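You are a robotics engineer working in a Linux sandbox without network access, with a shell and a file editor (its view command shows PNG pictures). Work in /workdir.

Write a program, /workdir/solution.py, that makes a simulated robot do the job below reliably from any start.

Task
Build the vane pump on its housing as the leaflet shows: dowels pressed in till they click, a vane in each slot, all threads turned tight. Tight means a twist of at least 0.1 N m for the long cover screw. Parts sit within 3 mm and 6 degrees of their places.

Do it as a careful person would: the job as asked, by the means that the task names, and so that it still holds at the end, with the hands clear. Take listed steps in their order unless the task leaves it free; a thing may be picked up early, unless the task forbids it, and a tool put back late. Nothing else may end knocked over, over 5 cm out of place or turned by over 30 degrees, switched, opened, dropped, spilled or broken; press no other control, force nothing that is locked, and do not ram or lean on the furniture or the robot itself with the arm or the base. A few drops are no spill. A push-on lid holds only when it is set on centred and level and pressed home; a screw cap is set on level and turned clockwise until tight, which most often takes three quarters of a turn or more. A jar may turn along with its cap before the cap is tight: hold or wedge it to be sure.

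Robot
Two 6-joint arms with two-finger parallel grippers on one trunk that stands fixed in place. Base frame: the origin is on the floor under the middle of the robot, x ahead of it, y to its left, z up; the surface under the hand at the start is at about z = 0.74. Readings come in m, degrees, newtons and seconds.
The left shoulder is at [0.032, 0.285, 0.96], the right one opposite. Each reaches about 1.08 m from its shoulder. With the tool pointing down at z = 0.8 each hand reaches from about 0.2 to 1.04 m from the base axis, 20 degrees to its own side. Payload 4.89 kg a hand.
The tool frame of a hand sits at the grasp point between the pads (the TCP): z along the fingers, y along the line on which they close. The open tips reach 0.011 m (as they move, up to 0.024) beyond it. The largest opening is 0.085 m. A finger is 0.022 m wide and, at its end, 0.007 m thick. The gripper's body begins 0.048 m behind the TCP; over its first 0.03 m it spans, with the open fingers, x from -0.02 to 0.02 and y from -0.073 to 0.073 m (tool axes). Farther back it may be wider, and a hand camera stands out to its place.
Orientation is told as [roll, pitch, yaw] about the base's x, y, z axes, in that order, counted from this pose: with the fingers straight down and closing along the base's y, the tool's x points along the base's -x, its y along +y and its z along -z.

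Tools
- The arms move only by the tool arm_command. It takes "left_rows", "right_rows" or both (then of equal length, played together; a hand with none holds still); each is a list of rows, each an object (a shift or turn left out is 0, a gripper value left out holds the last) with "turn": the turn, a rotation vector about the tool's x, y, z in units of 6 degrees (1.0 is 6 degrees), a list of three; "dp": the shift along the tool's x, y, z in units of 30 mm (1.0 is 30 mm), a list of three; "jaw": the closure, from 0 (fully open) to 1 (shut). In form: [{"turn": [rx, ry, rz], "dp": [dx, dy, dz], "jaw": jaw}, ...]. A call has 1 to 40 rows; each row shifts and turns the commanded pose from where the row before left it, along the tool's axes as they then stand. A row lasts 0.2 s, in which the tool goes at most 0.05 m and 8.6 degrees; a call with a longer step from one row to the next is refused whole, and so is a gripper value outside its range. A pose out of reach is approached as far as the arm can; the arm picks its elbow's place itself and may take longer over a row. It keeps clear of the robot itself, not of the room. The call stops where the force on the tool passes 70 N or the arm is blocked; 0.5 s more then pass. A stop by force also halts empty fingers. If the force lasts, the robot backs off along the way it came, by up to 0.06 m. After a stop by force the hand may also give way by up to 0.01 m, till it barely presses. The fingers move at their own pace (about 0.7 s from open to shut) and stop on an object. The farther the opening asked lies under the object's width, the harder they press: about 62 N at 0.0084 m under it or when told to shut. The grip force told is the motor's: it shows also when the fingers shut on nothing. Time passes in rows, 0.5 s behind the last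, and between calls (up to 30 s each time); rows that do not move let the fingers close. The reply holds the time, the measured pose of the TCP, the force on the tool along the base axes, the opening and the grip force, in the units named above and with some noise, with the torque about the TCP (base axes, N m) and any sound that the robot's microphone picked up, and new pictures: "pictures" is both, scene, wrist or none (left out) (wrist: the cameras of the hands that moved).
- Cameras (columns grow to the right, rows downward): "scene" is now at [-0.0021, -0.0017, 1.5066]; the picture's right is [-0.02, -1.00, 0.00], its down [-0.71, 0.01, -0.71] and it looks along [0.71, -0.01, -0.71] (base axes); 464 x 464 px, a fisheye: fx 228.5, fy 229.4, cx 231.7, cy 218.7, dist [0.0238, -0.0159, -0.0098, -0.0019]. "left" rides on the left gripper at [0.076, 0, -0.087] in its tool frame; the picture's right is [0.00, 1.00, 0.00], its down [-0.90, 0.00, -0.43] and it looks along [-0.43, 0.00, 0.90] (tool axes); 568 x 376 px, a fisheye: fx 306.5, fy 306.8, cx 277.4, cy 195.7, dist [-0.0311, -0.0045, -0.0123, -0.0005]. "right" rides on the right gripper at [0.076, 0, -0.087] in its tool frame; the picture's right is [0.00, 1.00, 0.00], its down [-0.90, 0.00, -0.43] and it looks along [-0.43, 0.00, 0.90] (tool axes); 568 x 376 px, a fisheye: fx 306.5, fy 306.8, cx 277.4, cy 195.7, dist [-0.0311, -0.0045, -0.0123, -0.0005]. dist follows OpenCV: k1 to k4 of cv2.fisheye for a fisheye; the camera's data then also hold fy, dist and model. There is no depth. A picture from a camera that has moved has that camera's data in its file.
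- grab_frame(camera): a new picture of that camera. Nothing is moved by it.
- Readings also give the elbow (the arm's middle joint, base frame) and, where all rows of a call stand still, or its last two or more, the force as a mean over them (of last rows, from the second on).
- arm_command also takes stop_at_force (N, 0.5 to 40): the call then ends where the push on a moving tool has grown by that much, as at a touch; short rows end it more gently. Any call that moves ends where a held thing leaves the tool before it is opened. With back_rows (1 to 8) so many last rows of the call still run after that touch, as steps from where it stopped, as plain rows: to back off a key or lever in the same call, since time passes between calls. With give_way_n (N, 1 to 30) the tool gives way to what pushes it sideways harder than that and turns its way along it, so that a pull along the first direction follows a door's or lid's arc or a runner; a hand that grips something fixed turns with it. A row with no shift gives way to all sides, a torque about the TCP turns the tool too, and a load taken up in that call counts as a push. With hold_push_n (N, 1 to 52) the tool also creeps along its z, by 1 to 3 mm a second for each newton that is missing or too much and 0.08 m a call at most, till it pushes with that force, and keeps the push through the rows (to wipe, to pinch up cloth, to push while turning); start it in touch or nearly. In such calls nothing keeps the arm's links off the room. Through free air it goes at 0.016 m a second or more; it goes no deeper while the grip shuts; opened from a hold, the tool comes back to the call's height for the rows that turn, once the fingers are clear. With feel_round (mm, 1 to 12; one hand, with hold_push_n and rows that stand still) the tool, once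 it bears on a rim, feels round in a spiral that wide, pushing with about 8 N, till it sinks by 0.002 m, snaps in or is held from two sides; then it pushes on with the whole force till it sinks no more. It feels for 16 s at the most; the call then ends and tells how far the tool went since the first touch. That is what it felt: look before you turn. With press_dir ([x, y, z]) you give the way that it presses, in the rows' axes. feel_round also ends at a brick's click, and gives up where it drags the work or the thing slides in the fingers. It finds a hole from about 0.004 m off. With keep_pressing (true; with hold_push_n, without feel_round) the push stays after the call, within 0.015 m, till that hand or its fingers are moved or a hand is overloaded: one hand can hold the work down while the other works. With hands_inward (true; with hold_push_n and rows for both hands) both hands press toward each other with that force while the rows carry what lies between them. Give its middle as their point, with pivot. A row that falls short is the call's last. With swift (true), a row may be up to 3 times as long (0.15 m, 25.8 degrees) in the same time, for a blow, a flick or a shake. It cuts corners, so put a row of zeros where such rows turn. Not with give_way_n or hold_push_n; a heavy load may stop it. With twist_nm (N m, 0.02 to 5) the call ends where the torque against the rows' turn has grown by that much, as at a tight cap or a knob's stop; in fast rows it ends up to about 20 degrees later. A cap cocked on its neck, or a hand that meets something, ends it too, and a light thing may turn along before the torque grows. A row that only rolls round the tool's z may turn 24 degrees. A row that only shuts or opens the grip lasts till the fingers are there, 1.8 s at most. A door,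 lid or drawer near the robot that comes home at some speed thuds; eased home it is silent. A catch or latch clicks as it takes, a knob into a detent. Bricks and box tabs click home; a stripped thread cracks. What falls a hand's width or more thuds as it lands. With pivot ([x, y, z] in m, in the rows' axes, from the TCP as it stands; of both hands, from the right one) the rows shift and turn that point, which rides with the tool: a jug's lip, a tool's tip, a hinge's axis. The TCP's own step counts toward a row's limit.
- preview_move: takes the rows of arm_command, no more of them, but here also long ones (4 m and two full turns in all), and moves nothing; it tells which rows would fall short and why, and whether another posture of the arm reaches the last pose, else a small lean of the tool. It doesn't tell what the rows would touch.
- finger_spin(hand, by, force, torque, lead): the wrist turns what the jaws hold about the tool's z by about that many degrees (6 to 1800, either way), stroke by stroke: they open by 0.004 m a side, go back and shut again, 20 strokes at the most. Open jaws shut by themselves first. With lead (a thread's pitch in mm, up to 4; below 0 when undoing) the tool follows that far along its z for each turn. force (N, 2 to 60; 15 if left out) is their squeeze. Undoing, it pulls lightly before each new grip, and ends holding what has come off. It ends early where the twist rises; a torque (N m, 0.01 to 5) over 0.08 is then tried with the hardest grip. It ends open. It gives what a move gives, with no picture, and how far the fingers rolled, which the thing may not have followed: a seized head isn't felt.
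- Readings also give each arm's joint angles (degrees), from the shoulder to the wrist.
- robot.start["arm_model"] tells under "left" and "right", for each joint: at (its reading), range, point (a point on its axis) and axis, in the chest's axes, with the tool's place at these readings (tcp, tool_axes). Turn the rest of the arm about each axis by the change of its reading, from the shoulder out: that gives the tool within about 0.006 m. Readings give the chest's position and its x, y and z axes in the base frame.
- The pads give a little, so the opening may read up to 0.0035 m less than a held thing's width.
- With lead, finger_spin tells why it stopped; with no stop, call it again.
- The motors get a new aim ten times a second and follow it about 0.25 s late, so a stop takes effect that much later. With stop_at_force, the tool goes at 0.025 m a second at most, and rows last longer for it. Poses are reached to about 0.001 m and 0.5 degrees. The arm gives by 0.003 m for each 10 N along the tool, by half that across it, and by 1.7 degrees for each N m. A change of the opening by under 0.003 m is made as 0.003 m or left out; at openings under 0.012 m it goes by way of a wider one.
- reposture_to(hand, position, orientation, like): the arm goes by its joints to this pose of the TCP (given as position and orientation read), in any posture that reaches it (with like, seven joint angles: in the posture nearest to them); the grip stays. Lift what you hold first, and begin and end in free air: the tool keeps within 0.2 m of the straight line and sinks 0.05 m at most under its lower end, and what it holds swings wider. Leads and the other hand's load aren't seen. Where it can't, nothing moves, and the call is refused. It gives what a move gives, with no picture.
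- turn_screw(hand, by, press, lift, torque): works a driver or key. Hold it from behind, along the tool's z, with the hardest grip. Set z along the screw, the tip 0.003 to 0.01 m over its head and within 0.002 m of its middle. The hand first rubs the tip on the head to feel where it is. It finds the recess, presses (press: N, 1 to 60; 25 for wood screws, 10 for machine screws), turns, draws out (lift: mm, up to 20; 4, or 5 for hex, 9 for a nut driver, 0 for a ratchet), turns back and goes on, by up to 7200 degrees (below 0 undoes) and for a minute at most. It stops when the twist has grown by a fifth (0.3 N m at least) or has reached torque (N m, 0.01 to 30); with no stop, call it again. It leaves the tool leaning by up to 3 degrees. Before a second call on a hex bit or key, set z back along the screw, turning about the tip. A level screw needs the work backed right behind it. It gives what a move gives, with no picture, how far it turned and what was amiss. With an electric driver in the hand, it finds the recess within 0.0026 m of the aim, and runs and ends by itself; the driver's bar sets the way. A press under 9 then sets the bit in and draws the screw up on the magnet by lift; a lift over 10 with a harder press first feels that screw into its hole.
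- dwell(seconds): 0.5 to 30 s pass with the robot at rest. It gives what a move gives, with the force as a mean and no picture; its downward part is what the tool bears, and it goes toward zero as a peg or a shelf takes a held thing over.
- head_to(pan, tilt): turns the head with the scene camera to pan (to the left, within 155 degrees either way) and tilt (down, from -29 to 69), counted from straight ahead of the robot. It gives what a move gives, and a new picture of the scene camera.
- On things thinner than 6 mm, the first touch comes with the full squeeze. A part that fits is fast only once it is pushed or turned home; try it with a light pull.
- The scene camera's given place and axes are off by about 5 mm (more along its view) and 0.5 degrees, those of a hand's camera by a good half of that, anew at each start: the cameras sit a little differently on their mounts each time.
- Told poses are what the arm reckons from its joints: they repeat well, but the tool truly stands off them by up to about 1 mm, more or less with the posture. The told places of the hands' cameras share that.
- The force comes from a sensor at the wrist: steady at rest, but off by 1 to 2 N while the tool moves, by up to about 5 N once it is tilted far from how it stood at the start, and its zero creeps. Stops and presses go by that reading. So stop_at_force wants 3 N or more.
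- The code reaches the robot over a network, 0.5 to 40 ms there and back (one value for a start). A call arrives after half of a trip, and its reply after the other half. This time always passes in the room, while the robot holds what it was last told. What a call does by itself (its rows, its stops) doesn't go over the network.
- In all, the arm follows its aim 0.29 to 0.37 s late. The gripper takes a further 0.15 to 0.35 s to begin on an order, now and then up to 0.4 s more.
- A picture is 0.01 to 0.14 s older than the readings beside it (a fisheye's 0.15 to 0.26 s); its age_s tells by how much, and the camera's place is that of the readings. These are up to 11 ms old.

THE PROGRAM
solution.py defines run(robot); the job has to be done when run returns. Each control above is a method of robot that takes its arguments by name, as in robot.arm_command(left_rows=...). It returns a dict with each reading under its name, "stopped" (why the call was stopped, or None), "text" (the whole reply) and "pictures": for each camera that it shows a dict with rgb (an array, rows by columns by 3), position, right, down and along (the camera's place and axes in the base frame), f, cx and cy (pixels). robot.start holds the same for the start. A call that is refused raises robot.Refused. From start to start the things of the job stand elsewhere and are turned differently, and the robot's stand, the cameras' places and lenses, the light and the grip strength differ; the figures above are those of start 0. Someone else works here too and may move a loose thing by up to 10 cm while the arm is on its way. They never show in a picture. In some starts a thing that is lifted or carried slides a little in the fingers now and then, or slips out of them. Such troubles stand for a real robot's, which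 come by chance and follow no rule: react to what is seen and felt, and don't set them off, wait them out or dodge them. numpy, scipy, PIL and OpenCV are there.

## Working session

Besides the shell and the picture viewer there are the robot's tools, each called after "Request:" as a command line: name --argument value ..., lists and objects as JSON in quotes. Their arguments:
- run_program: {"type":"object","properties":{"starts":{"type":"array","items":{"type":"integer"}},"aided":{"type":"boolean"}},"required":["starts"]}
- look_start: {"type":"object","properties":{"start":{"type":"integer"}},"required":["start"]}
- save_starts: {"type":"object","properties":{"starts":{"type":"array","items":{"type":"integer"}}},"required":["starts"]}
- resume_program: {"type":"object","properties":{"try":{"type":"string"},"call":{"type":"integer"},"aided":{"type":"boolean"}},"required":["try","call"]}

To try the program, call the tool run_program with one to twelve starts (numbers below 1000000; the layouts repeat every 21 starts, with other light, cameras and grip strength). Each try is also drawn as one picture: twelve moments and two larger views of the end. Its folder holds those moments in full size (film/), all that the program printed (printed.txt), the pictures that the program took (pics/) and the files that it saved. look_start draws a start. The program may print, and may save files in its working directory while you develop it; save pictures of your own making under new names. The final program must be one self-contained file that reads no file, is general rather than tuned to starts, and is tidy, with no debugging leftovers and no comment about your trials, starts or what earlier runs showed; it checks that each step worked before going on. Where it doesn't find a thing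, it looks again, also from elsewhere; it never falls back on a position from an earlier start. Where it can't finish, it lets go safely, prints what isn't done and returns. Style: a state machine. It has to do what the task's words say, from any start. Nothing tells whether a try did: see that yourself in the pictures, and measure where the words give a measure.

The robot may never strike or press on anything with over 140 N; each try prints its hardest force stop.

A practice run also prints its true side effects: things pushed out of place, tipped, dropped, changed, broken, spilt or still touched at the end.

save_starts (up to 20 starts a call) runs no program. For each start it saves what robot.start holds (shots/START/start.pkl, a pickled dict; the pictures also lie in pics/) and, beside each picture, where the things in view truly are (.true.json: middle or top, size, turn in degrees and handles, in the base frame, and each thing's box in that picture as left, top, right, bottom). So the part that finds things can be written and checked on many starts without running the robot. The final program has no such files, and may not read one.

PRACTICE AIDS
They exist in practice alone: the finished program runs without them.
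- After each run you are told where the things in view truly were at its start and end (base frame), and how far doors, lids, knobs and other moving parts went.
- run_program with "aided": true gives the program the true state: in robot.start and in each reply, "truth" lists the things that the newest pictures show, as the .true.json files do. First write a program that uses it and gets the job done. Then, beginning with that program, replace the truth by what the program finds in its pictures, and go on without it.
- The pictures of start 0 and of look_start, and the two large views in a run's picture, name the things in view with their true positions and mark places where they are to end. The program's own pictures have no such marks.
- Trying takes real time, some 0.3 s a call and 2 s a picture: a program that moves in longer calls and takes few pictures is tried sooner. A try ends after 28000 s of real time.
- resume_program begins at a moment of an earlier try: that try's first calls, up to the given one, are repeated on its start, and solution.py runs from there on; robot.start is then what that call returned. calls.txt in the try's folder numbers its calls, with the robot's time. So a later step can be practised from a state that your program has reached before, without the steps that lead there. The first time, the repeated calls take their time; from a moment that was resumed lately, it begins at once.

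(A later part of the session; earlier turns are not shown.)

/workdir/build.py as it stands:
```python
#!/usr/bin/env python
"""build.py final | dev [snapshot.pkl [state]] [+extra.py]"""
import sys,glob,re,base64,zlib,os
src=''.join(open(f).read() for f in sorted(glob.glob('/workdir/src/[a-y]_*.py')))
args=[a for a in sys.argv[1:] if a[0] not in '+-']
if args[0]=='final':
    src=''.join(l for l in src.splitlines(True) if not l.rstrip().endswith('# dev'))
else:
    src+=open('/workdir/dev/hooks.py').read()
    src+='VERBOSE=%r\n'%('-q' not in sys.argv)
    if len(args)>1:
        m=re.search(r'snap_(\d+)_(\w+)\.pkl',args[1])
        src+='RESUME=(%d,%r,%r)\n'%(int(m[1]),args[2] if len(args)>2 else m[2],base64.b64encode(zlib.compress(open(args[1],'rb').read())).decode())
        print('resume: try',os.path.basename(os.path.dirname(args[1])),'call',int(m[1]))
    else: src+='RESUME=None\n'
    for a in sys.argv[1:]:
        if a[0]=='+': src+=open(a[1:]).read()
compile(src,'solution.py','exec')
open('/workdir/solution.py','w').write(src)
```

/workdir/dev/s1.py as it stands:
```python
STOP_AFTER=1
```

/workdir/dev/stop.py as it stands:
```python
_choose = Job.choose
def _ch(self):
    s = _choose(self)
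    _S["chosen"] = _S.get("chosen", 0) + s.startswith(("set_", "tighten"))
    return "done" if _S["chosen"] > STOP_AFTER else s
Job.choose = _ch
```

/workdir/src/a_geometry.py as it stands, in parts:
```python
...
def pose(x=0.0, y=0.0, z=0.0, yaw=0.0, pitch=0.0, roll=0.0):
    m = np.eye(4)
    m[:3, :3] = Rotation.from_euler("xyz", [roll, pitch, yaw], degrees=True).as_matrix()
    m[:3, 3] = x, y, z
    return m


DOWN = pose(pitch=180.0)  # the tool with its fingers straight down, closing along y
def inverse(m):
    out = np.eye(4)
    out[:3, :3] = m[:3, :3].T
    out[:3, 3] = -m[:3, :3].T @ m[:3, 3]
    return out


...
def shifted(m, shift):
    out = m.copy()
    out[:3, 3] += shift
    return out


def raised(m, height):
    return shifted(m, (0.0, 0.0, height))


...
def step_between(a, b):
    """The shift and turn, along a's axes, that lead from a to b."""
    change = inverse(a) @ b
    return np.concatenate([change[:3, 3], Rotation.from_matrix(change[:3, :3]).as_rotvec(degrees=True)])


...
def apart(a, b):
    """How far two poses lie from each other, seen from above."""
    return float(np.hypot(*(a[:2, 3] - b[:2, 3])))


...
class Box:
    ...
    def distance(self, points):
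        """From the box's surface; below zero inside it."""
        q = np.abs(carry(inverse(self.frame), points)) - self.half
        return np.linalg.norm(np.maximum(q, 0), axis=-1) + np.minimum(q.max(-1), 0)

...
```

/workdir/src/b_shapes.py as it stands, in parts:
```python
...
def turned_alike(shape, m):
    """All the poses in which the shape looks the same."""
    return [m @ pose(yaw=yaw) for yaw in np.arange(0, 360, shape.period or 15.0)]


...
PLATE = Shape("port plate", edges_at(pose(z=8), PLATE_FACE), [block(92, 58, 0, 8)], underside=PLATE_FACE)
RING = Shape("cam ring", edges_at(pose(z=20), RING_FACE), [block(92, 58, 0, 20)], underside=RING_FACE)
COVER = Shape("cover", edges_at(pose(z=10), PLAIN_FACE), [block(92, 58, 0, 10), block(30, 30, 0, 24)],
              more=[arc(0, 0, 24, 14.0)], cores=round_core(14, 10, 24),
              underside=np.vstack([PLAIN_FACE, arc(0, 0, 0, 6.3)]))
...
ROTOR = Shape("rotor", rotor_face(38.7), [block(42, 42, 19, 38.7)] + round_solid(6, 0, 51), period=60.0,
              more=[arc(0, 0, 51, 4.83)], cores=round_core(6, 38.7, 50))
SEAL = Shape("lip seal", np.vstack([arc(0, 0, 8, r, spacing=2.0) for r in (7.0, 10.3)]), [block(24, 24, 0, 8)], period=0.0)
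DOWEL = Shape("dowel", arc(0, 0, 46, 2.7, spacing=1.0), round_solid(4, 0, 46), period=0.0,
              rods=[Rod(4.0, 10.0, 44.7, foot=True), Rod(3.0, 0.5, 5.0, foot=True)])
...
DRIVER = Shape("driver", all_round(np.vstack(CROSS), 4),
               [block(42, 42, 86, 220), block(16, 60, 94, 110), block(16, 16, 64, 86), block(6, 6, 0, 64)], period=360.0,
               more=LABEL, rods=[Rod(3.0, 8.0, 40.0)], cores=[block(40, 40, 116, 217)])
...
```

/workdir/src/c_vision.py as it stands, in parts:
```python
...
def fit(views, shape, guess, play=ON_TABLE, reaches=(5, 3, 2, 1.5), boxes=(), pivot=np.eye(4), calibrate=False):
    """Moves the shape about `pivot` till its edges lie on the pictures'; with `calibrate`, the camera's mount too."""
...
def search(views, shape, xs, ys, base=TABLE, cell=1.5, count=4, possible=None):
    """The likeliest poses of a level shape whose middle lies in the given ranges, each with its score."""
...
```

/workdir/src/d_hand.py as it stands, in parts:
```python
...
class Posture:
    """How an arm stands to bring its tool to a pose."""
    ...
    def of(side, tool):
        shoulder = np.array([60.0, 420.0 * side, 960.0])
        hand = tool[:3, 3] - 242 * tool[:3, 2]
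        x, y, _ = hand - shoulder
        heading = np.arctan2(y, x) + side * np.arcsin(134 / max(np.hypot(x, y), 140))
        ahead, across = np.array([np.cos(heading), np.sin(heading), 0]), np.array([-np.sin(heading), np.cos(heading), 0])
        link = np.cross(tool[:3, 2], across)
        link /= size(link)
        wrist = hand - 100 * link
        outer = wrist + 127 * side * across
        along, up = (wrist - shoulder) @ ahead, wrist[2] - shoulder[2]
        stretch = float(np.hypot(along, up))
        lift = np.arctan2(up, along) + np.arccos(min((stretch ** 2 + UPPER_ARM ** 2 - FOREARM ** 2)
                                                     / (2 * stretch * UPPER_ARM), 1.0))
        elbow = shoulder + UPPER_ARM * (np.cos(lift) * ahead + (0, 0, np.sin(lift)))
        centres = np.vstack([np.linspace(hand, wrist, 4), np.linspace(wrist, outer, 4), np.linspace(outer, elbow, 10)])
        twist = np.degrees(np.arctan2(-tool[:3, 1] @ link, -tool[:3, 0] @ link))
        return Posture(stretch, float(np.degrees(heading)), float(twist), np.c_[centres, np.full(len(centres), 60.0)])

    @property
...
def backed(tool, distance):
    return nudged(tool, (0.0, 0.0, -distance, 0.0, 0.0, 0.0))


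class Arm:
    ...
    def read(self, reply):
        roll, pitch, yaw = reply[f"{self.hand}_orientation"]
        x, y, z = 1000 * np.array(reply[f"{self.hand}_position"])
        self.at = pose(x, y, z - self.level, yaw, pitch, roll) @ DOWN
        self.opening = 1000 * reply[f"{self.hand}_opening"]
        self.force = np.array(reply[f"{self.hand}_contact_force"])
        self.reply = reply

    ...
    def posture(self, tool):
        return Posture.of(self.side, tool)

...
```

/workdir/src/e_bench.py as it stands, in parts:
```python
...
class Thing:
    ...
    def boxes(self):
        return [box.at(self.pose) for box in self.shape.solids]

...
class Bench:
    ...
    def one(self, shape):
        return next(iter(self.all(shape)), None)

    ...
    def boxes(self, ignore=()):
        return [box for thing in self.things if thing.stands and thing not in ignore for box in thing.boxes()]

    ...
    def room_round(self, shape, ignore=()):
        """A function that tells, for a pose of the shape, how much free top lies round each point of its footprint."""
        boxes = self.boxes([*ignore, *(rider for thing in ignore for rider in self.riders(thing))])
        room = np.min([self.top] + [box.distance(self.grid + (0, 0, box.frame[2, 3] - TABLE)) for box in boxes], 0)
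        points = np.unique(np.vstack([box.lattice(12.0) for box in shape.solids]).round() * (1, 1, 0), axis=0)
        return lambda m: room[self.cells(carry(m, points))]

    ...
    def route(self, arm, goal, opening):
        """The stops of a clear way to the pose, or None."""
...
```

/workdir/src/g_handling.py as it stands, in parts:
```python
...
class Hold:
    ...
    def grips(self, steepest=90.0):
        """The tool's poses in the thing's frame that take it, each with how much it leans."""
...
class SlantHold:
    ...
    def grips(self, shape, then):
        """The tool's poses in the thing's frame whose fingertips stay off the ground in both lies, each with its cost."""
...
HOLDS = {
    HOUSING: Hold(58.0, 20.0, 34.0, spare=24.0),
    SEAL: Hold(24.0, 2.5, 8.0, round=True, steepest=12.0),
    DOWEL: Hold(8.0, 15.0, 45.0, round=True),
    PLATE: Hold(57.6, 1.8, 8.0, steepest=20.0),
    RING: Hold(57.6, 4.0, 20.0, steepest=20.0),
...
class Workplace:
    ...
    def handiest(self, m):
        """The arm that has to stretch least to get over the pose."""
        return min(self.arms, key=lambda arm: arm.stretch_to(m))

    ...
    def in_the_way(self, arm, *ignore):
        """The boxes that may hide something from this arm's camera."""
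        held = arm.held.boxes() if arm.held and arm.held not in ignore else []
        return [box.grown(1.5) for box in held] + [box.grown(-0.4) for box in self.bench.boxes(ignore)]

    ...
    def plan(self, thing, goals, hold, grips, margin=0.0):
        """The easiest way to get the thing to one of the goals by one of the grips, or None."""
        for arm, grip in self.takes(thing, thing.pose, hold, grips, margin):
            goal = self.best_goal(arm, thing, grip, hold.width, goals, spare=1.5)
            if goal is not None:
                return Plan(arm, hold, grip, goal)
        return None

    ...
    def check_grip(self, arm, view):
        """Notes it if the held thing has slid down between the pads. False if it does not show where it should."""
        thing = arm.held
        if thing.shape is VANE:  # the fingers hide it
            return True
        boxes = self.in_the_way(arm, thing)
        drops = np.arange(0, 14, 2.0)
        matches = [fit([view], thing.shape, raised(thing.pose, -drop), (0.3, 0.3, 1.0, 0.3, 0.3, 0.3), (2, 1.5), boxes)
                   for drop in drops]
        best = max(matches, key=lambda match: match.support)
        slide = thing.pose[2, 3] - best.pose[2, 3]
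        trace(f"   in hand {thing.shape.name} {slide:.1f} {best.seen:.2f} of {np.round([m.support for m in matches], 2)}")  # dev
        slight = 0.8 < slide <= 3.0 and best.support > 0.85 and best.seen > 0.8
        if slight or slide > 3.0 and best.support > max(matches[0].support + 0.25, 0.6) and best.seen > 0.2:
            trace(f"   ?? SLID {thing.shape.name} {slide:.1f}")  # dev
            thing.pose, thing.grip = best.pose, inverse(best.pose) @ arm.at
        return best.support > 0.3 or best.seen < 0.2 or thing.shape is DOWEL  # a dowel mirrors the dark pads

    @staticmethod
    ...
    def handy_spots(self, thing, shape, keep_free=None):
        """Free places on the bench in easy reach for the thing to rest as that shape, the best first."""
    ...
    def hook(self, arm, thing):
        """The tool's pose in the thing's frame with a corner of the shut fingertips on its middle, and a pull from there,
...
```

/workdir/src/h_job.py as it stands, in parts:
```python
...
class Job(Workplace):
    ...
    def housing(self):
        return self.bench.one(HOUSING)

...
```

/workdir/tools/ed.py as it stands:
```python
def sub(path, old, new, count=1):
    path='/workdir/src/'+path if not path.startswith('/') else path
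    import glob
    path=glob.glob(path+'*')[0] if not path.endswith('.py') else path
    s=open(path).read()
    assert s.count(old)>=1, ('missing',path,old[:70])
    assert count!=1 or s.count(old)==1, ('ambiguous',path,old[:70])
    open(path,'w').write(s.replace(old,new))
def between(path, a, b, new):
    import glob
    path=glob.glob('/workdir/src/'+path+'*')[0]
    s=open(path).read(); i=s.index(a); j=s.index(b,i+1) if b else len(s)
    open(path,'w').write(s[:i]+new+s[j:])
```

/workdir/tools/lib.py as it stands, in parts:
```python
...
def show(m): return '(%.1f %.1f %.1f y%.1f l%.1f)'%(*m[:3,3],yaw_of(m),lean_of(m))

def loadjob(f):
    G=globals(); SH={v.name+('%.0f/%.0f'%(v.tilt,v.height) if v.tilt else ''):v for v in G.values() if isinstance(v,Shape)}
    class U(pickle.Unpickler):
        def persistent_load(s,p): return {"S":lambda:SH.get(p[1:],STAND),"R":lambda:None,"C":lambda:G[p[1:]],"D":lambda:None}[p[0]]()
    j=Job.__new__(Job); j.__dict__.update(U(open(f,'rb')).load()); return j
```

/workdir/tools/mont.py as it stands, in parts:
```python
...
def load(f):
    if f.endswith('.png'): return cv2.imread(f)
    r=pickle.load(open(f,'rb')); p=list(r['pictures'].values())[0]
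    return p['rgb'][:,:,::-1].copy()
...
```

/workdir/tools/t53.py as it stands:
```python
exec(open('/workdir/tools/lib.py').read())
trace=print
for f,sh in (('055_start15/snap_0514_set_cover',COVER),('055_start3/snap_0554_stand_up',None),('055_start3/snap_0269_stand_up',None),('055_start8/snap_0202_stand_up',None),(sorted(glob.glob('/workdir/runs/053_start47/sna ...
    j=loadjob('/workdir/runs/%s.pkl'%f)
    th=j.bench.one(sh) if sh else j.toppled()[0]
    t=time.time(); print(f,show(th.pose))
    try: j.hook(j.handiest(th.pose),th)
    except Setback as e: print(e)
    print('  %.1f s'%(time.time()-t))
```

```bash
cd /workdir; sed -n 1,9p runs/056_start15/calls.txt | tail -2; grep -n "^5[12][0-9] " runs/056_start15/calls.txt | head -12; cat > tools/t55.py <<'E'
exec(open('/workdir/tools/lib.py').read())
j=loadjob('/workdir/runs/055_start15/snap_0514_set_cover.pkl'); th=j.bench.one(COVER); arm=j.arms[1]
h,pull=j.hook(arm,th); drv=j.bench.one(DRIVER).boxes()[0]
for z in (50,25,0,-6):
  for s in (0,1):
    m=shifted(raised(th.pose@h,z),s*pull); p=arm.posture(m); d=drv.distance(p.balls[:,:3])
    print(z,s,show(m@DOWN),'st %.0f'%p.stretch,d.argmin(),np.round(d.min()),np.round(p.balls[d.argmin(),:3]))
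print(np.round(p.balls[:,:3]).tolist())
E
OMP_NUM_THREADS=1 python tools/t55.py | cut -c1-600; grep -B6 -A1 "leant on" runs/047_start4/log.txt runs/033_start15/log.txt | cut -c1-170 | head -24; python - <<'E'
import pickle,glob
s=pickle.load(open(glob.glob('/workdir/shots/*/start.pkl')[0],'rb'))
for j in s['arm_model']['right']['joints'] if 'joints' in s['arm_model']['right'] else [s['arm_model']['right']]: print(str(j)[:200])
E
```

```text
8 11.1 s grab_frame
9 12.9 s arm_command
510:510 902.1 s arm_command
511:511 902.1 s grab_frame
512:512 904.3 s arm_command
513:513 904.3 s grab_frame
514:514 906.9 s arm_command
515:515 910.5 s arm_command
516:516 915.6 s arm_command
517:517 915.6 s grab_frame
518:518 917.1 s arm_command
519:519 920.4 s arm_command
520:520 923.2 s arm_command
521:521 925.2 s arm_command
50 0 (969.5 -426.0 841.4 y-83.4 l32.0) st 708 6 71.0 [ 768. -432.  999.]
50 1 (969.5 -396.0 841.4 y-83.4 l32.0) st 710 7 69.0 [ 769. -447.  999.]
25 0 (969.5 -426.0 816.4 y-83.4 l32.0) st 707 6 63.0 [ 768. -432.  974.]
25 1 (969.5 -396.0 816.4 y-83.4 l32.0) st 709 7 61.0 [ 769. -447.  974.]
0 0 (969.5 -426.0 791.4 y-83.4 l32.0) st 707 6 63.0 [ 768. -432.  949.]
0 1 (969.5 -396.0 791.4 y-83.4 l32.0) st 709 7 60.0 [ 769. -447.  949.]
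-6 0 (969.5 -426.0 785.4 y-83.4 l32.0) st 707 6 63.0 [ 768. -432.  943.]
-6 1 (969.5 -396.0 785.4 y-83.4 l32.0) st 709 7 60.0 [ 769. -447.  943.]
[[863.0, -325.0, 991.0], [833.0, -323.0, 975.0], [804.0, -322.0, 959.0], [775.0, -320.0, 943.0], [775.0, -320.0, 943.0], [773.0, -363.0, 943.0], [771.0, -405.0, 943.0], [769.0, -447.0, 943.0], [769.0, -447.0, 943.0], [732.0, -446.0, 967.0], [695.0, -445.0, 990.0], [658.0, -444.0, 1013.0], [622.0, -443.0, 1037.0], [585.0, -442.0, 1060.0], [548.0, -441.0, 1084.0], [511.0, -440.0, 1107.0], [475.0, -439.0, 1130.0], [438.0, -438.0, 1154.0]]
runs/047_start4/log.txt- 577 #292       lies 16: 87 (763 -134 740 y-20) 0.73; 87 (763 -134 740 y162) 0.59; 0 (766 -138 740 y-0) 0.52 truth [([763, -134, 744], -97.0, 86)]
runs/047_start4/log.txt- 583 #293       lies 17: 87 (763 -134 740 y-21) 0.72; 87 (764 -134 740 y161) 0.45; 87 (749 -128 740 y-24) 0.22 truth [([763, -134, 744], -97.0, 86
runs/047_start4/log.txt- 583 #293    FOUND toppled screw 86.8 [ 762.9 -133.9  744.1] yaw -21 host None truth [([763, -134, 744], -97.0, 86)]
runs/047_start4/log.txt- 583 #293 == stand_up  t=1098 cpu=190
runs/047_start4/log.txt- 583 #293    turn to 0.0 by 10.5 right take (786.8 -142.9 768.2 y-20.7 l28.0) put (848.1 -186.4 795.4 y15.2 l58.8)
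runs/047_start4/log.txt- 585 #293    settle 0 miss 0.44 [ 0.13 -0.31 -0.67  0.17  0.    0.06]
runs/047_start4/log.txt: 586 #293       [arm_command] None the right forearm leant on something, up to 13 N
runs/047_start4/log.txt: 587 #293       [arm_command] None the right forearm leant on something, up to 15 N
runs/047_start4/log.txt- 587 #293    gripped toppled screw opening 9.6 45.8 N off [ 1.1 -0.  -3.5  0.  -0.3 -0. ] F [-0.1  2.1  0.4]
runs/047_start4/log.txt: 588 #293       [arm_command] None the right forearm leant on something, up to 14 N
runs/047_start4/log.txt- 590 #300    in hand screw -0.2 0.72 of [0.84 0.78 0.73 0.64 0.57 0.67 0.61]
--
runs/033_start15/log.txt- 359 #201    over [-0.04 -0.01  8.49  0.   -0.1   0.31] F [-0.3  0.3  1.2] open 4.8
runs/033_start15/log.txt- 362 #201 == set_cover  t=613 cpu=37
runs/033_start15/log.txt- 362 #201    plan right take (987.4 -332.1 764.1 y-65.8 l18.0) put (669.7 -56.4 826.1 y90.4 l18.0)
runs/033_start15/log.txt- 364 #202    locate cover (990.7 -337.5 740.0 y114.1 l0.0) moved [-0.49 -0.79 -0.1 ] sup 0.92 seen 1.00
runs/033_start15/log.txt- 366 #203    locate cover (990.5 -337.6 740.1 y114.1 l0.0) moved [-0.01  0.25  0.01] sup 0.93 seen 1.00
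runs/033_start15/log.txt- 368 #203    settle 2 miss 0.63 [ 0.68 -0.07  0.09  0.12 -0.   -0.25]
runs/033_start15/log.txt: 369 #203       [arm_command] None the right forearm leant on something, up to 7 N
runs/033_start15/log.txt- 370 #203    gripped cover opening 58.0 53.4 N off [ 0.71  0.    0.4   0.   -0.   -0.  ] F [ 0.2 -0.4  0.5]
{'at': [13.91, 5.04, 0.0, 94.74, 99.79, 90.0, 13.92], 'range': [[-170.0, 170.0], [-95.0, 112.0], [0.0, 0.0], [2.0, 164.0], [-66.0, 273.0], [-170.0, 170.0], [-175.0, 175.0]], 'point': [[0.06, -0.42, 0.
```

View /workdir/runs/056_start15/film.png

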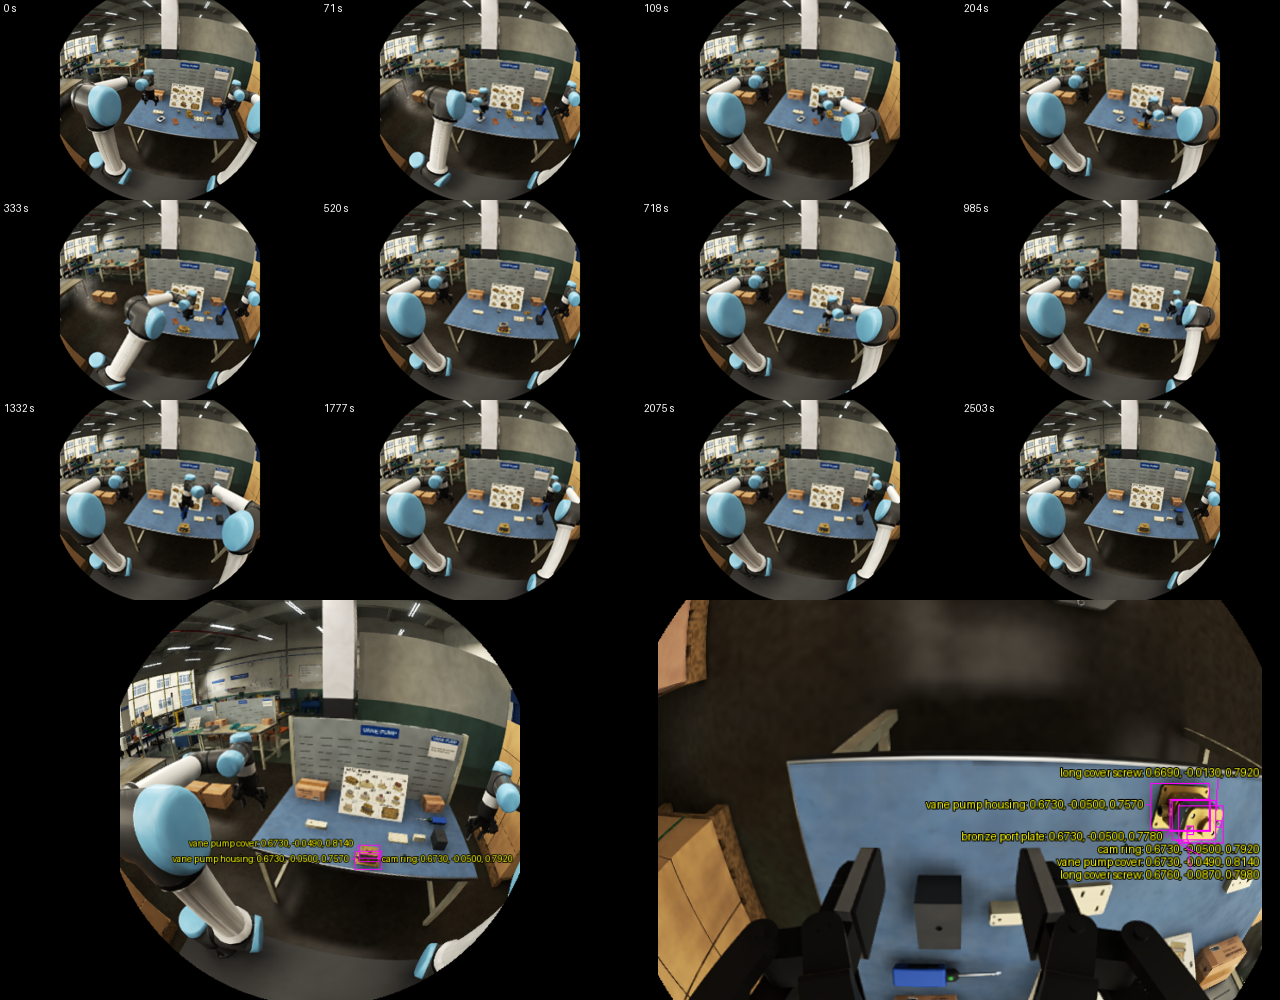

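```bash
cd /workdir; cat > tools/t56.py <<'E'
exec(open('/workdir/tools/lib.py').read())
j=loadjob(glob.glob('/workdir/runs/047_start4/snap_0583_stand_up.pkl')[0]); arm=j.arms[1]
print(show(j.bench.one(DRIVER).pose)); drv=j.bench.one(DRIVER).boxes()[0]
for p_ in (28,-28):
  m=pose(786.8,-142.9,768.2,-20.7,p_)@DOWN; p=arm.posture(m)
  d=np.min([b.distance(p.balls[:,:3]) for b in j.bench.boxes()],0); print(p_,p.stretch,d.argmin(),d.min().round(),p.balls[d.argmin(),:3].round(), p.balls[:,2].min())
j=loadjob(glob.glob('/workdir/runs/055_start15/snap_0514_set_cover.pkl')[0]); drv=j.bench.one(DRIVER).boxes()[0]
for p_ in (18,-18):
  m=pose(987.4,-332.1,764.1,-65.8,p_)@DOWN; p=arm.posture(m)
  d=drv.distance(p.balls[:,:3]); print(p_,p.stretch,d.argmin(),d.min().round(),p.balls[d.argmin(),:3].round())
E
OMP_NUM_THREADS=1 python tools/t56.py 2>&1 | tail | cut -c1-200; cat tools/t42.py | cut -c1-220
```

```text
(848.8 -320.0 746.0 y0.0 l0.0)
28 767.9284159613284 7 59.0 [ 819. -320. 1024.] 981.8733174718604
-28 592.1845067640746 5 128.0 [ 604. -169.  943.] 942.6545402041745
18 851.7337734991836 10 45.0 [ 811. -505. 1005.]
-18 801.3929345326044 7 57.0 [ 861. -393.  982.]
import lib
from lib import *
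import os,re
runs=[d for d in sorted(glob.glob('/workdir/runs/039_start*'))+sorted(glob.glob('/workdir/runs/04[0-7]_start*'))]
done=set()
for d in runs[::-1]:
    lay=int(re.search(r'start(\d+)',d)[1])%21
    fs=sorted(glob.glob(d+'/snap_*_set_seal.pkl'))
    if lay in done or not fs: continue
    try: j=loadjob(fs[0])
    except Exception as e: continue
    done.add(lay); out=[]; drv=j.bench.one(DRIVER)
    for th in j.bench.things:
        if th.shape in (SEAL,PLATE,RING,ROTOR,COVER,SCREW):
                h=HOLDS[th.shape]
                goals=[raised(j.housing.pose@m,80) for m in turned_alike(th.shape,pose(0,0,30))]
                p=j.plan(th,goals,h,h.grips(h.steepest)); 
                if p is None: out.append((th.shape.name,None)); continue
                hb=hand_balls(h.width+h.spare); t=th.pose@p.grip
                g=min((b.distance(carry(m,hb[:,:3]))-hb[:,3]).min() for b in drv.boxes() for m in (t,backed(t,35),backed(t,70)))
                ga=min((b.distance(P[:,:3])-P[:,3]).min() for b in drv.boxes() for P in [p.arm.posture(t).balls])
                ok=j.bench.route(p.arm,backed(t,70),h.width+h.spare) is not None
                if min(g,ga)<28 or not ok: out.append((th.shape.name,round(g),round(ga),ok,show(t@DOWN)))
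    print(lay,os.path.basename(d),out,flush=True)
```

```bash
cd /workdir; (cd tools; OMP_NUM_THREADS=1 python t42.py > /tmp/t42_before.txt 2>&1); cat > /tmp/e4.py <<'E'
exec(open('/workdir/tools/ed.py').read())
sub('d','''        return Posture(stretch, float(np.degrees(heading)), float(twist), np.c_[centres, np.full(len(centres), 60.0)])
''','''        radii = np.where(np.linalg.norm(centres - outer, axis=1) < 1, 72.0, 60.0)  # the forearm's end is its thickest
        return Posture(stretch, float(np.degrees(heading)), float(twist), np.c_[centres, radii])
''')
sub('g','''        return best.support > 0.3 or best.seen < 0.2 or thing.shape is DOWEL  # a dowel mirrors the dark pads
''','''        elif thing.shape is DRIVER and best.support < 0.75:
            self.check_lean(arm, view, best.support + 0.12)
        return best.support > 0.3 or best.seen < 0.2 or thing.shape is DOWEL  # a dowel mirrors the dark pads

    def check_lean(self, arm, view, least):
        """Notes it if the driver hangs askew between the pads, which takes its bit far off."""
        driver, pivot, play = arm.held, pose(z=200.0), (1.5, 0.5, 1.5, 1.0, 2.0, 1.0)
        guesses = [driver.pose @ pivot @ pose(pitch=pitch) @ inverse(pivot) for pitch in (0, -2, 2, -4, 4)]
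        matches = [fit([view], DRIVER, guess, play, (4, 3, 2, 1.5), self.in_the_way(arm, driver), pivot) for guess in guesses]
        best = max(matches, key=lambda match: match.support)
        trace(f"   ?? LEAN {np.round(step_between(driver.pose, best.pose), 1)} {best.support:.2f} over {least:.2f}")  # dev
        if best.support > max(least, 0.8) and apart(best.pose, driver.pose) > 2.0:
            driver.pose, driver.grip = best.pose, inverse(best.pose) @ arm.at
''')
E
python /tmp/e4.py; (cd tools; OMP_NUM_THREADS=1 python t42.py > /tmp/t42_after.txt 2>&1); diff /tmp/t42_before.txt /tmp/t42_after.txt | cut -c1-260; echo; grep None /tmp/t42_after.txt | cut -c1-200; wc -l /tmp/t42_after.txt; OMP_NUM_THREADS=1 python tools/t53.py 2>&1 | head -3 | cut -c1-200
```

```text
1,19c1,19
< 7 047_start7 [('screw', 25, 49, True, '(919.6 -369.3 810.6 y-47.8 l0.0)')]
< 4 047_start4 [('screw', 27, 40, True, '(869.8 -219.3 810.6 y-50.0 l0.0)')]
< 17 047_start17 [('screw', 27, 44, True, '(869.5 -270.1 810.6 y-52.0 l0.0)')]
< 14 047_start14 [('screw', 25, 50, True, '(870.2 -369.1 810.6 y-50.0 l0.0)')]
< 10 047_start10 [('cam ring', None), ('screw', 26, 50, True, '(920.9 -370.7 810.6 y-50.0 l0.0)')]
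< 1 047_start1 [('screw', 25, 46, True, '(869.9 -320.5 810.6 y-50.0 l0.0)')]
< 18 045_start39 [('screw', 28, 44, True, '(868.3 -269.9 810.6 y-52.0 l0.0)')]
< 13 045_start34 [('screw', 27, 44, True, '(869.5 -270.9 810.6 y-52.0 l0.0)')]
< 8 045_start29 [('screw', 26, 50, True, '(871.3 -370.3 810.6 y-50.0 l0.0)')]
< 6 045_start27 [('screw', 26, 46, True, '(919.9 -319.0 810.6 y-50.0 l0.0)')]
< 3 045_start24 [('screw', 25, 43, True, '(871.3 -269.5 810.6 y-47.9 l0.0)')]
< 2 045_start23 [('screw', 26, 41, True, '(869.3 -220.2 810.6 y-50.0 l0.0)')]
< 19 043_start40 [('screw', 25, 54, True, '(869.1 -419.7 810.6 y-50.0 l0.0)')]
< 16 043_start37 [('screw', 26, 49, True, '(871.0 -367.7 810.6 y-50.0 l0.0)')]
< 12 043_start33 [('lip seal', None), ('screw', 28, 44, True, '(919.0 -269.9 810.6 y-52.1 l0.0)')]
< 9 043_start30 [('screw', 27, 50, True, '(918.0 -369.4 810.6 y-52.1 l0.0)')]
< 5 043_start26 [('lip seal', None), ('screw', 23, 49, True, '(919.9 -370.4 810.6 y-47.8 l0.0)')]
< 0 041_start0 [('screw', 26, 44, True, '(870.2 -269.7 810.6 y-50.0 l0.0)')]
< 11 040_start11 [('screw', 27, 51, True, '(867.3 -369.5 810.6 y-52.1 l0.0)')]
---
> 7 047_start7 [('screw', 25, 40, True, '(919.6 -369.3 810.6 y-47.8 l0.0)')]
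> 4 047_start4 [('screw', 50, 24, True, '(869.8 -179.3 810.6 y10.0 l0.0)'), ('screw', 27, 28, True, '(869.8 -219.3 810.6 y-50.0 l0.0)')]
> 17 047_start17 [('screw', 48, 27, True, '(870.9 -230.1 810.6 y8.0 l0.0)'), ('screw', 27, 32, True, '(869.5 -270.1 810.6 y-52.0 l0.0)')]
> 14 047_start14 [('screw', 25, 40, True, '(870.2 -369.1 810.6 y-50.0 l0.0)')]
> 10 047_start10 [('cam ring', None), ('screw', 26, 40, True, '(920.9 -370.7 810.6 y-50.0 l0.0)')]
> 1 047_start1 [('screw', 25, 36, True, '(869.9 -320.5 810.6 y-50.0 l0.0)')]
> 18 045_start39 [('screw', 28, 32, True, '(868.3 -269.9 810.6 y-52.0 l0.0)')]
> 13 045_start34 [('screw', 48, 27, True, '(870.9 -230.9 810.6 y8.0 l0.0)'), ('screw', 27, 32, True, '(869.5 -270.9 810.6 y-52.0 l0.0)')]
> 8 045_start29 [('screw', 26, 41, True, '(871.3 -370.3 810.6 y-50.0 l0.0)')]
> 6 045_start27 [('screw', 26, 35, True, '(919.9 -319.0 810.6 y-50.0 l0.0)')]
> 3 045_start24 [('screw', 25, 31, True, '(871.3 -269.5 810.6 y-47.9 l0.0)')]
> 2 045_start23 [('screw', 49, 25, True, '(869.3 -180.2 810.6 y10.0 l0.0)'), ('screw', 26, 29, True, '(869.3 -220.2 810.6 y-50.0 l0.0)')]
> 19 043_start40 [('screw', 25, 46, True, '(869.1 -419.7 810.6 y-50.0 l0.0)')]
> 16 043_start37 [('screw', 26, 40, True, '(871.0 -367.7 810.6 y-50.0 l0.0)')]
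> 12 043_start33 [('lip seal', None), ('screw', 28, 32, True, '(919.0 -269.9 810.6 y-52.1 l0.0)')]
> 9 043_start30 [('screw', 27, 41, True, '(918.0 -369.4 810.6 y-52.1 l0.0)')]
> 5 043_start26 [('lip seal', None), ('screw', 23, 40, True, '(919.9 -370.4 810.6 y-47.8 l0.0)')]
> 0 041_start0 [('screw', 26, 32, True, '(870.2 -269.7 810.6 y-50.0 l0.0)')]
> 11 040_start11 [('screw', 27, 41, True, '(867.3 -369.5 810.6 y-52.1 l0.0)')]

10 047_start10 [('cam ring', None), ('screw', 26, 40, True, '(920.9 -370.7 810.6 y-50.0 l0.0)')]
12 043_start33 [('lip seal', None), ('screw', 28, 32, True, '(919.0 -269.9 810.6 y-52.1 l0.0)')]
5 043_start26 [('lip seal', None), ('screw', 23, 40, True, '(919.9 -370.4 810.6 y-47.8 l0.0)')]
19 /tmp/t42_after.txt
055_start15/snap_0514_set_cover (972.8 -424.8 740.0 y114.6 l0.0)
   drag right by [ 0. 50.  0.] swing -25 pitch 36 turn 90
  0.8 s
```

```bash
cd /workdir; cat > tools/t57.py <<'E'
import lib
from lib import *
import os,re
rng=np.random.default_rng(1)
runs=[d for d in sorted(glob.glob('/workdir/runs/039_start*'))+sorted(glob.glob('/workdir/runs/04[0-7]_start*'))]
done=set(); tot={}
for d in runs[::-1]:
    lay=int(re.search(r'start(\d+)',d)[1])%21
    fs=sorted(glob.glob(d+'/snap_*_set_seal.pkl'))
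    if lay in done or not fs: continue
    try: j=loadjob(fs[0])
    except Exception as e: continue
    done.add(lay); out=[]
    for th in j.bench.things:
        if th.shape in (SEAL,PLATE,RING,ROTOR,COVER):
            p0=th.pose.copy(); room=j.bench.room_round(th.shape,[th]); n=0
            for k in range(40):
                a=rng.uniform(0,6.283); m=shifted(p0,rng.uniform(50,100)*np.array([np.cos(a),np.sin(a),0]))
                if room(m).min()<6: continue
                th.pose=m; h=HOLDS[th.shape]; n+=1
                goals=[raised(j.housing.pose@g,80) for g in turned_alike(th.shape,pose(0,0,30))]
                how='plan'; p=j.plan(th,goals,h,h.grips(h.steepest))
                if p is None:
                    how='near'; p=j.plan(th,j.handy_spots(th,th.shape),h,h.grips())
                if p is not None and j.bench.route(p.arm,backed(m@p.grip,70),h.width+h.spare) is None: how='NOROUTE'
                if p is None:
                    how='drag'
                    try: j.hook(j.handiest(m),th)
                    except Setback: how='FAIL'
                tot[how]=tot.get(how,0)+1
                if how not in('plan','near'): out.append((th.shape.name,how,int(m[0,3]),int(m[1,3])))
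                if n==5: break
            th.pose=p0
    print(lay,out,tot,flush=True)
E
(cd tools; OMP_NUM_THREADS=1 nohup python t57.py > /tmp/t57.txt 2>&1 &); ./build.py dev runs/056_start15/snap_0590_tighten.pkl -q
```

```text
resume: try 056_start15 call 590
```

Request:
resume_program --try "056_start15" --call 590

```text
start 15: the program ran to its end; ended at 1159 s after 38 calls; force stops 0; side effects: none; picture: runs/057_start15/film.png
truly, at the start (base frame, m): vane pump housing middle [0.921, -0.104, 0.757], turned 18.0 degrees; lip seal middle [0.732, -0.165, 0.744], turned 106.0 degrees; bronze port plate middle [0.773, 0.049, 0.744], turned 25.0 degrees; cam ring middle [0.764, 0.21, 0.75], turned -27.0 degrees; slotted rotor middle [0.926, 0.03, 0.765], turned 84.0 degrees; carbon vane middle [0.84, -0.18, 0.754], turned 0.0 degrees; carbon vane middle [0.84, -0.22, 0.754], turned 0.0 degrees; carbon vane middle [0.84, -0.26, 0.754], turned 0.0 degrees; carbon vane middle [0.88, -0.18, 0.754], turned 0.0 degrees; carbon vane middle [0.88, -0.22, 0.754], turned 0.0 degrees; carbon vane middle [0.88, -0.26, 0.754], turned 0.0 degrees; vane pump cover middle [0.991, -0.338, 0.752], turned -66.0 degrees; stepped dowel middle [0.87, 0.258, 0.776], turned -90.0 degrees; stepped dowel middle [0.87, 0.224, 0.776], turned -90.0 degrees; long cover screw middle [0.87, -0.33, 0.768], turned -90.0 degrees; long cover screw middle [0.87, -0.37, 0.768], turned -90.0 degrees
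truly, at the end (base frame, m): vane pump housing middle [0.674, -0.05, 0.757], turned 87.0 degrees; bronze port plate middle [0.674, -0.05, 0.778], turned 87.0 degrees; cam ring middle [0.674, -0.05, 0.792], turned -93.0 degrees; slotted rotor middle [0.674, -0.05, 0.788], turned 88.0 degrees; vane pump cover middle [0.673, -0.049, 0.814], turned 87.0 degrees; stepped dowel middle [0.656, -0.083, 0.787], turned -107.0 degrees; stepped dowel middle [0.691, -0.017, 0.787], turned -108.0 degrees; long cover screw middle [0.671, -0.013, 0.792], turned -79.0 degrees; long cover screw middle [0.676, -0.087, 0.792], turned -26.0 degrees; electric cross screwdriver middle [0.851, -0.468, 0.899], turned 0.0 degrees; way bar (green end pushed in: it drives in; red: o middle [0.851, -0.474, 0.849], slid to 0.005 (shut -0.005, open 0.005); electric cross screwdriver shaft middle [0.851, -0.47, 0.795], turned to -5194.9 degrees (shut 0.0, open 360.0)
truly, parts that move: way bar (green end pushed in: it drives in; red: o slides from -5 (shut) to 5 (open) mm: 5 at the start, 5 to 5 on the way, 5 at the end; electric cross screwdriver shaft turns from 0 (shut) to 360 (open) degrees: 0 at the start, -5194.9 to 0 on the way, -5194.9 at the end
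The pump is built.
```

```bash
cd /workdir; grep -vE "settle" runs/057_start15/log.txt | cut -c1-150 | head -30; ./build.py dev runs/055_start15/snap_0514_set_cover.pkl +dev/s1.py +dev/stop.py -q; cat /tmp/t57.txt | cut -c1-300
```

```text
 590 #-1  == tighten  t=0 cpu=0
 590 #-1     plan right take (849.7 -469.3 948.6 y0.0 l0.0) put (668.8 -13.0 1030.6 y29.5 l0.0)
 592 #0      locate driver (854.4 -466.3 746.0 y-14.8 l0.0) moved [  4.72   3.02 -14.77] sup 0.78 seen 0.71
 594 #1      locate driver (854.6 -467.0 746.0 y-13.5 l0.0) moved [ 0.35 -0.65  1.25] sup 0.69 seen 0.71
 597 #1      gripped driver opening 42.8 55.0 N off [-1.04  0.    0.01 -0.    0.3   0.  ] F [ 0.9 -1.2  0.7]
 600 #2      pump [ 0.31  0.06 -0.15] sup 0.86 seen 0.83
 600 #9      in hand driver -0.2 1.00 of [0.39 0.36 0.3  0.33 0.27 0.26 0.22]
 600 #14     ?? LEAN [-7.1 -0.3  0.2 -0.2  1.8  0.6] 0.60 over 0.51
 602 #21     in hand driver 1.9 1.00 of [0.31 0.33 0.25 0.29 0.25 0.2  0.21]
 602 #26     ?? LEAN [-13.4  -0.3  -0.2  -0.2   3.6   0.2] 0.74 over 0.45
 604 #26        [turn_screw] the twist has grown heard: click | turned: 0.0
 605 #33     in hand driver 0.1 1.00 of [0.55 0.47 0.4  0.45 0.38 0.36 0.41]
 605 #38     ?? LEAN [-6.7 -0.6 -0.  -0.2  1.7  0.2] 0.85 over 0.67
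 605 #38     over [-2.88  1.48 -2.33  0.46 -0.04  1.68] F [ 0.4  0.2 -4.8] open 42.0
 606 #38  == tighten  t=1088 cpu=1
 608 #39     pump [0.28 0.27 0.  ] sup 0.86 seen 0.76
 608 #46     in hand driver 0.0 1.00 of [0.81 0.69 0.51 0.53 0.52 0.46 0.33]
 610 #53     in hand driver 0.1 1.00 of [0.82 0.67 0.55 0.56 0.54 0.5  0.37]
 612 #53        [turn_screw] the twist has grown heard: click | turned: 0.0
 613 #60     in hand driver -0.1 1.00 of [0.85 0.75 0.59 0.62 0.58 0.51 0.47]
 613 #60     over [-2.64 -0.23 -2.42  0.27 -1.45  1.07] F [ 0.5  0.7 -4.9] open 42.0
 614 #60  == finish  t=1125 cpu=2
 616 #67     in hand driver -0.0 1.00 of [0.93 0.85 0.63 0.65 0.65 0.6  0.52]
 616 #68     locate driver's stand (849.8 -469.9 740.0 y0.0 l0.0) moved [ 0.11 -0.55  0.04] sup 0.82 seen 0.44
 619 #68     over [-1.130e+00  5.100e-01  5.367e+01 -4.000e-02  3.500e-01  2.100e-01] F [-0.6  0.3 -2.3] open 42.0
 620 #75     in hand driver -0.1 0.98 of [0.82 0.72 0.55 0.56 0.52 0.47 0.34]
 620 #75     over [-1.130e+00  5.100e-01  5.367e+01 -4.000e-02  3.500e-01  2.100e-01] F [-0.6  0.3 -2.3] open 42.0
 622 #75     over [-1.020e+00  4.100e-01  4.216e+01 -4.000e-02  1.500e-01  2.100e-01] F [-0.2  0.2 -2.5] open 42.0
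 625 #75     over [-1.19  0.36  0.29 -0.14  0.65  0.21] F [-2.2 -0.2  1.4] open 42.0
 625 #75     over [-1.19  0.36  0.29 -0.14  0.65  0.21] F [-2.2 -0.2  1.4] open 42.0
resume: try 055_start15 call 514
7 [] {'plan': 24, 'near': 1}
4 [] {'plan': 49, 'near': 1}
17 [('port plate', 'drag', 975, 155)] {'plan': 68, 'near': 6, 'drag': 1}
14 [] {'plan': 89, 'near': 10, 'drag': 1}
10 [('cam ring', 'drag', 997, 133), ('cam ring', 'drag', 982, 202), ('cam ring', 'drag', 996, 159)] {'plan': 110, 'near': 11, 'drag': 4}
1 [('cam ring', 'drag', 985, 23), ('cam ring', 'drag', 993, -22)] {'plan': 131, 'near': 13, 'drag': 6}
18 [] {'plan': 154, 'near': 15, 'drag': 6}
13 [] {'plan': 178, 'near': 16, 'drag': 6}
8 [('cover', 'drag', 993, -269)] {'plan': 196, 'near': 22, 'drag': 7}
6 [] {'plan': 219, 'near': 24, 'drag': 7}
3 [('port plate', 'drag', 1006, 156)] {'plan': 239, 'near': 28, 'drag': 8}
2 [] {'plan': 264, 'near': 28, 'drag': 8}
19 [] {'plan': 287, 'near': 30, 'drag': 8}
16 [('port plate', 'drag', 695, -74), ('cam ring', 'drag', 986, 29), ('cam ring', 'drag', 994, 34)] {'plan': 309, 'near': 30, 'drag': 11}
12 [('cam ring', 'drag', 991, 112)] {'plan': 327, 'near': 36, 'drag': 12}
9 [] {'plan': 352, 'near': 36, 'drag': 12}
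5 [('lip seal', 'FAIL', 1143, 309), ('lip seal', 'FAIL', 1138, 239)] {'plan': 373, 'near': 38, 'drag': 12, 'FAIL': 2}
0 [('cover', 'drag', 779, 114)] {'plan': 395, 'near': 40, 'drag': 13, 'FAIL': 2}
11 [] {'plan': 419, 'near': 41, 'drag': 13, 'FAIL': 2}
```

Request:
resume_program --try "055_start15" --call 514

```text
start 15: the program ran to its end; ended at 1013 s after 56 calls; force stops 0; side effects: none; picture: runs/058_start15/film.png
truly, at the start (base frame, m): vane pump housing middle [0.921, -0.104, 0.757], turned 18.0 degrees; lip seal middle [0.732, -0.165, 0.744], turned 106.0 degrees; bronze port plate middle [0.773, 0.049, 0.744], turned 25.0 degrees; cam ring middle [0.764, 0.21, 0.75], turned -27.0 degrees; slotted rotor middle [0.926, 0.03, 0.765], turned 84.0 degrees; carbon vane middle [0.84, -0.18, 0.754], turned 0.0 degrees; carbon vane middle [0.84, -0.22, 0.754], turned 0.0 degrees; carbon vane middle [0.84, -0.26, 0.754], turned 0.0 degrees; carbon vane middle [0.88, -0.18, 0.754], turned 0.0 degrees; carbon vane middle [0.88, -0.22, 0.754], turned 0.0 degrees; carbon vane middle [0.88, -0.26, 0.754], turned 0.0 degrees; vane pump cover middle [0.991, -0.338, 0.752], turned -66.0 degrees; stepped dowel middle [0.87, 0.258, 0.776], turned -90.0 degrees; stepped dowel middle [0.87, 0.224, 0.776], turned -90.0 degrees; long cover screw middle [0.87, -0.33, 0.768], turned -90.0 degrees; long cover screw middle [0.87, -0.37, 0.768], turned -90.0 degrees
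truly, at the end (base frame, m): vane pump housing middle [0.673, -0.049, 0.757], turned 90.0 degrees; bronze port plate middle [0.673, -0.05, 0.778], turned 89.0 degrees; cam ring middle [0.673, -0.05, 0.792], turned -91.0 degrees; slotted rotor middle [0.673, -0.05, 0.789], turned 90.0 degrees; vane pump cover middle [0.673, -0.05, 0.814], turned 89.0 degrees; stepped dowel middle [0.656, -0.083, 0.787], turned -105.0 degrees; stepped dowel middle [0.689, -0.016, 0.787], turned -105.0 degrees; long cover screw middle [0.669, -0.012, 0.798], turned -59.0 degrees; long cover screw middle [0.87, -0.37, 0.768], turned -90.0 degrees; vane pump leaflet middle [1.12, -0.048, 0.873], turned -92.0 degrees
truly, parts that move: way bar (green end pushed in: it drives in; red: o slides from -5 (shut) to 5 (open) mm: 5 at the start, 5 to 5 on the way, 5 at the end; electric cross screwdriver shaft turns from 0 (shut) to 360 (open) degrees: 0 at the start, 0 to 0 on the way, 0 at the end
```

```bash
cd /workdir; grep -E "drag|leant|locate cover|!!" runs/058_start15/log.txt | cut -c1-150 | head -8; ./build.py dev runs/055_start3/snap_0554_stand_up.pkl +dev/s1.py +dev/stop.py -q
```

```text
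 514 #-1     drag right by [ 0. 50.  0.] swing -25 pitch 36 turn 90
 516 #0      locate cover (972.7 -425.0 740.1 y114.6 l0.0) moved [-0.13  0.17 -0.01] sup 0.93 seen 1.00
 521 #1      locate cover (973.1 -379.0 740.0 y115.3 l0.0) moved [-3.8   1.28  0.72] sup 0.90 seen 0.98
 523 #2      locate cover (973.0 -378.9 740.1 y115.2 l0.0) moved [ 0.14  0.03 -0.09] sup 0.92 seen 0.90
 525 #3      locate cover (973.0 -379.0 740.3 y115.2 l0.0) moved [-0.14  0.12  0.01] sup 0.95 seen 0.85
 535 #4      locate cover (760.3 -360.3 740.1 y-179.5 l0.0) moved [-0.3   0.28  0.48] sup 0.98 seen 1.00
 537 #5      locate cover (760.2 -360.0 740.3 y-179.4 l0.0) moved [ 0.05 -0.31  0.07] sup 0.92 seen 1.00
resume: try 055_start3 call 554
```

Request:
resume_program --try "055_start3" --call 554 --aided true

```text
start 3: the program ran to its end; ended at 1174 s after 35 calls; force stops 0; side effects: none; picture: runs/059_start3/film.png
truly, at the start (base frame, m): vane pump housing middle [0.809, 0.035, 0.757], turned 125.0 degrees; lip seal middle [0.947, 0.083, 0.744], turned 124.0 degrees; bronze port plate middle [0.942, 0.229, 0.744], turned 95.0 degrees; cam ring middle [0.675, 0.291, 0.75], turned 22.0 degrees; slotted rotor middle [0.71, 0.17, 0.765], turned 32.0 degrees; carbon vane middle [0.84, -0.08, 0.754], turned 0.0 degrees; carbon vane middle [0.84, -0.12, 0.754], turned 0.0 degrees; carbon vane middle [0.84, -0.16, 0.754], turned 0.0 degrees; carbon vane middle [0.88, -0.12, 0.754], turned 0.0 degrees; carbon vane middle [0.88, -0.16, 0.754], turned 0.0 degrees; vane pump cover middle [0.685, -0.141, 0.752], turned -23.0 degrees; stepped dowel middle [0.87, 0.358, 0.776], turned -90.0 degrees; stepped dowel middle [0.87, 0.324, 0.776], turned -90.0 degrees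; long cover screw middle [0.87, -0.23, 0.768], turned -90.0 degrees; long cover screw middle [0.87, -0.27, 0.768], turned -90.0 degrees; electric cross screwdriver middle [0.85, -0.371, 0.899], turned 0.0 degrees
truly, at the end (base frame, m): vane pump housing middle [0.702, 0.013, 0.757], turned 89.0 degrees; lip seal middle [0.702, 0.013, 0.77], turned 124.0 degrees; bronze port plate middle [0.701, 0.014, 0.778], turned 89.0 degrees; cam ring middle [0.702, 0.014, 0.792], turned -91.0 degrees; slotted rotor middle [0.701, 0.014, 0.788], turned 28.0 degrees; carbon vane middle [0.689, 0.007, 0.792], turned 29.0 degrees; carbon vane middle [0.689, 0.021, 0.792], turned -32.0 degrees; carbon vane middle [0.701, -0.001, 0.792], turned 86.0 degrees; carbon vane middle [0.713, 0.006, 0.792], turned 148.0 degrees; carbon vane middle [0.715, 0.021, 0.792], turned 28.0 degrees; vane pump cover middle [0.702, 0.014, 0.814], turned -91.0 degrees; stepped dowel middle [0.685, -0.02, 0.787], turned -122.0 degrees; stepped dowel middle [0.718, 0.048, 0.787], turned -122.0 degrees; long cover screw middle [0.87, -0.23, 0.768], turned -90.0 degrees; long cover screw middle [0.87, -0.27, 0.768], turned -90.0 degrees; electric cross screwdriver middle [0.85, -0.371, 0.899], turned 0.0 degrees
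truly, parts that move: way bar (green end pushed in: it drives in; red: o slides from -5 (shut) to 5 (open) mm: 5 at the start, 5 to 5 on the way, 5 at the end; electric cross screwdriver shaft turns from 0 (shut) to 360 (open) degrees: 0 at the start, 0 to 0 on the way, 0 at the end
```

```bash
cd /workdir; grep -E "drag|leant|FOUND|!!|==" runs/059_start3/log.txt | cut -c1-150 | head -22; ./build.py dev runs/055_start11/snap_0503_set_screw.pkl -q
```

```text
 554 #-1  == stand_up  t=0 cpu=1
 554 #-1     drag right by [  10. -100.    0.] swing 0 pitch 20 turn 45
 559 #-1  == find_stray  t=1110 cpu=2
 571 #95     FOUND cover 0.0 [ 758.5 -167.9  752. ] yaw 57 host None truth [([758, -168, 752], -123.0, 0)]
 571 #95  == set_cover  t=1144 cpu=21
 589 #113 == done  t=1174 cpu=21
resume: try 055_start11 call 503
```

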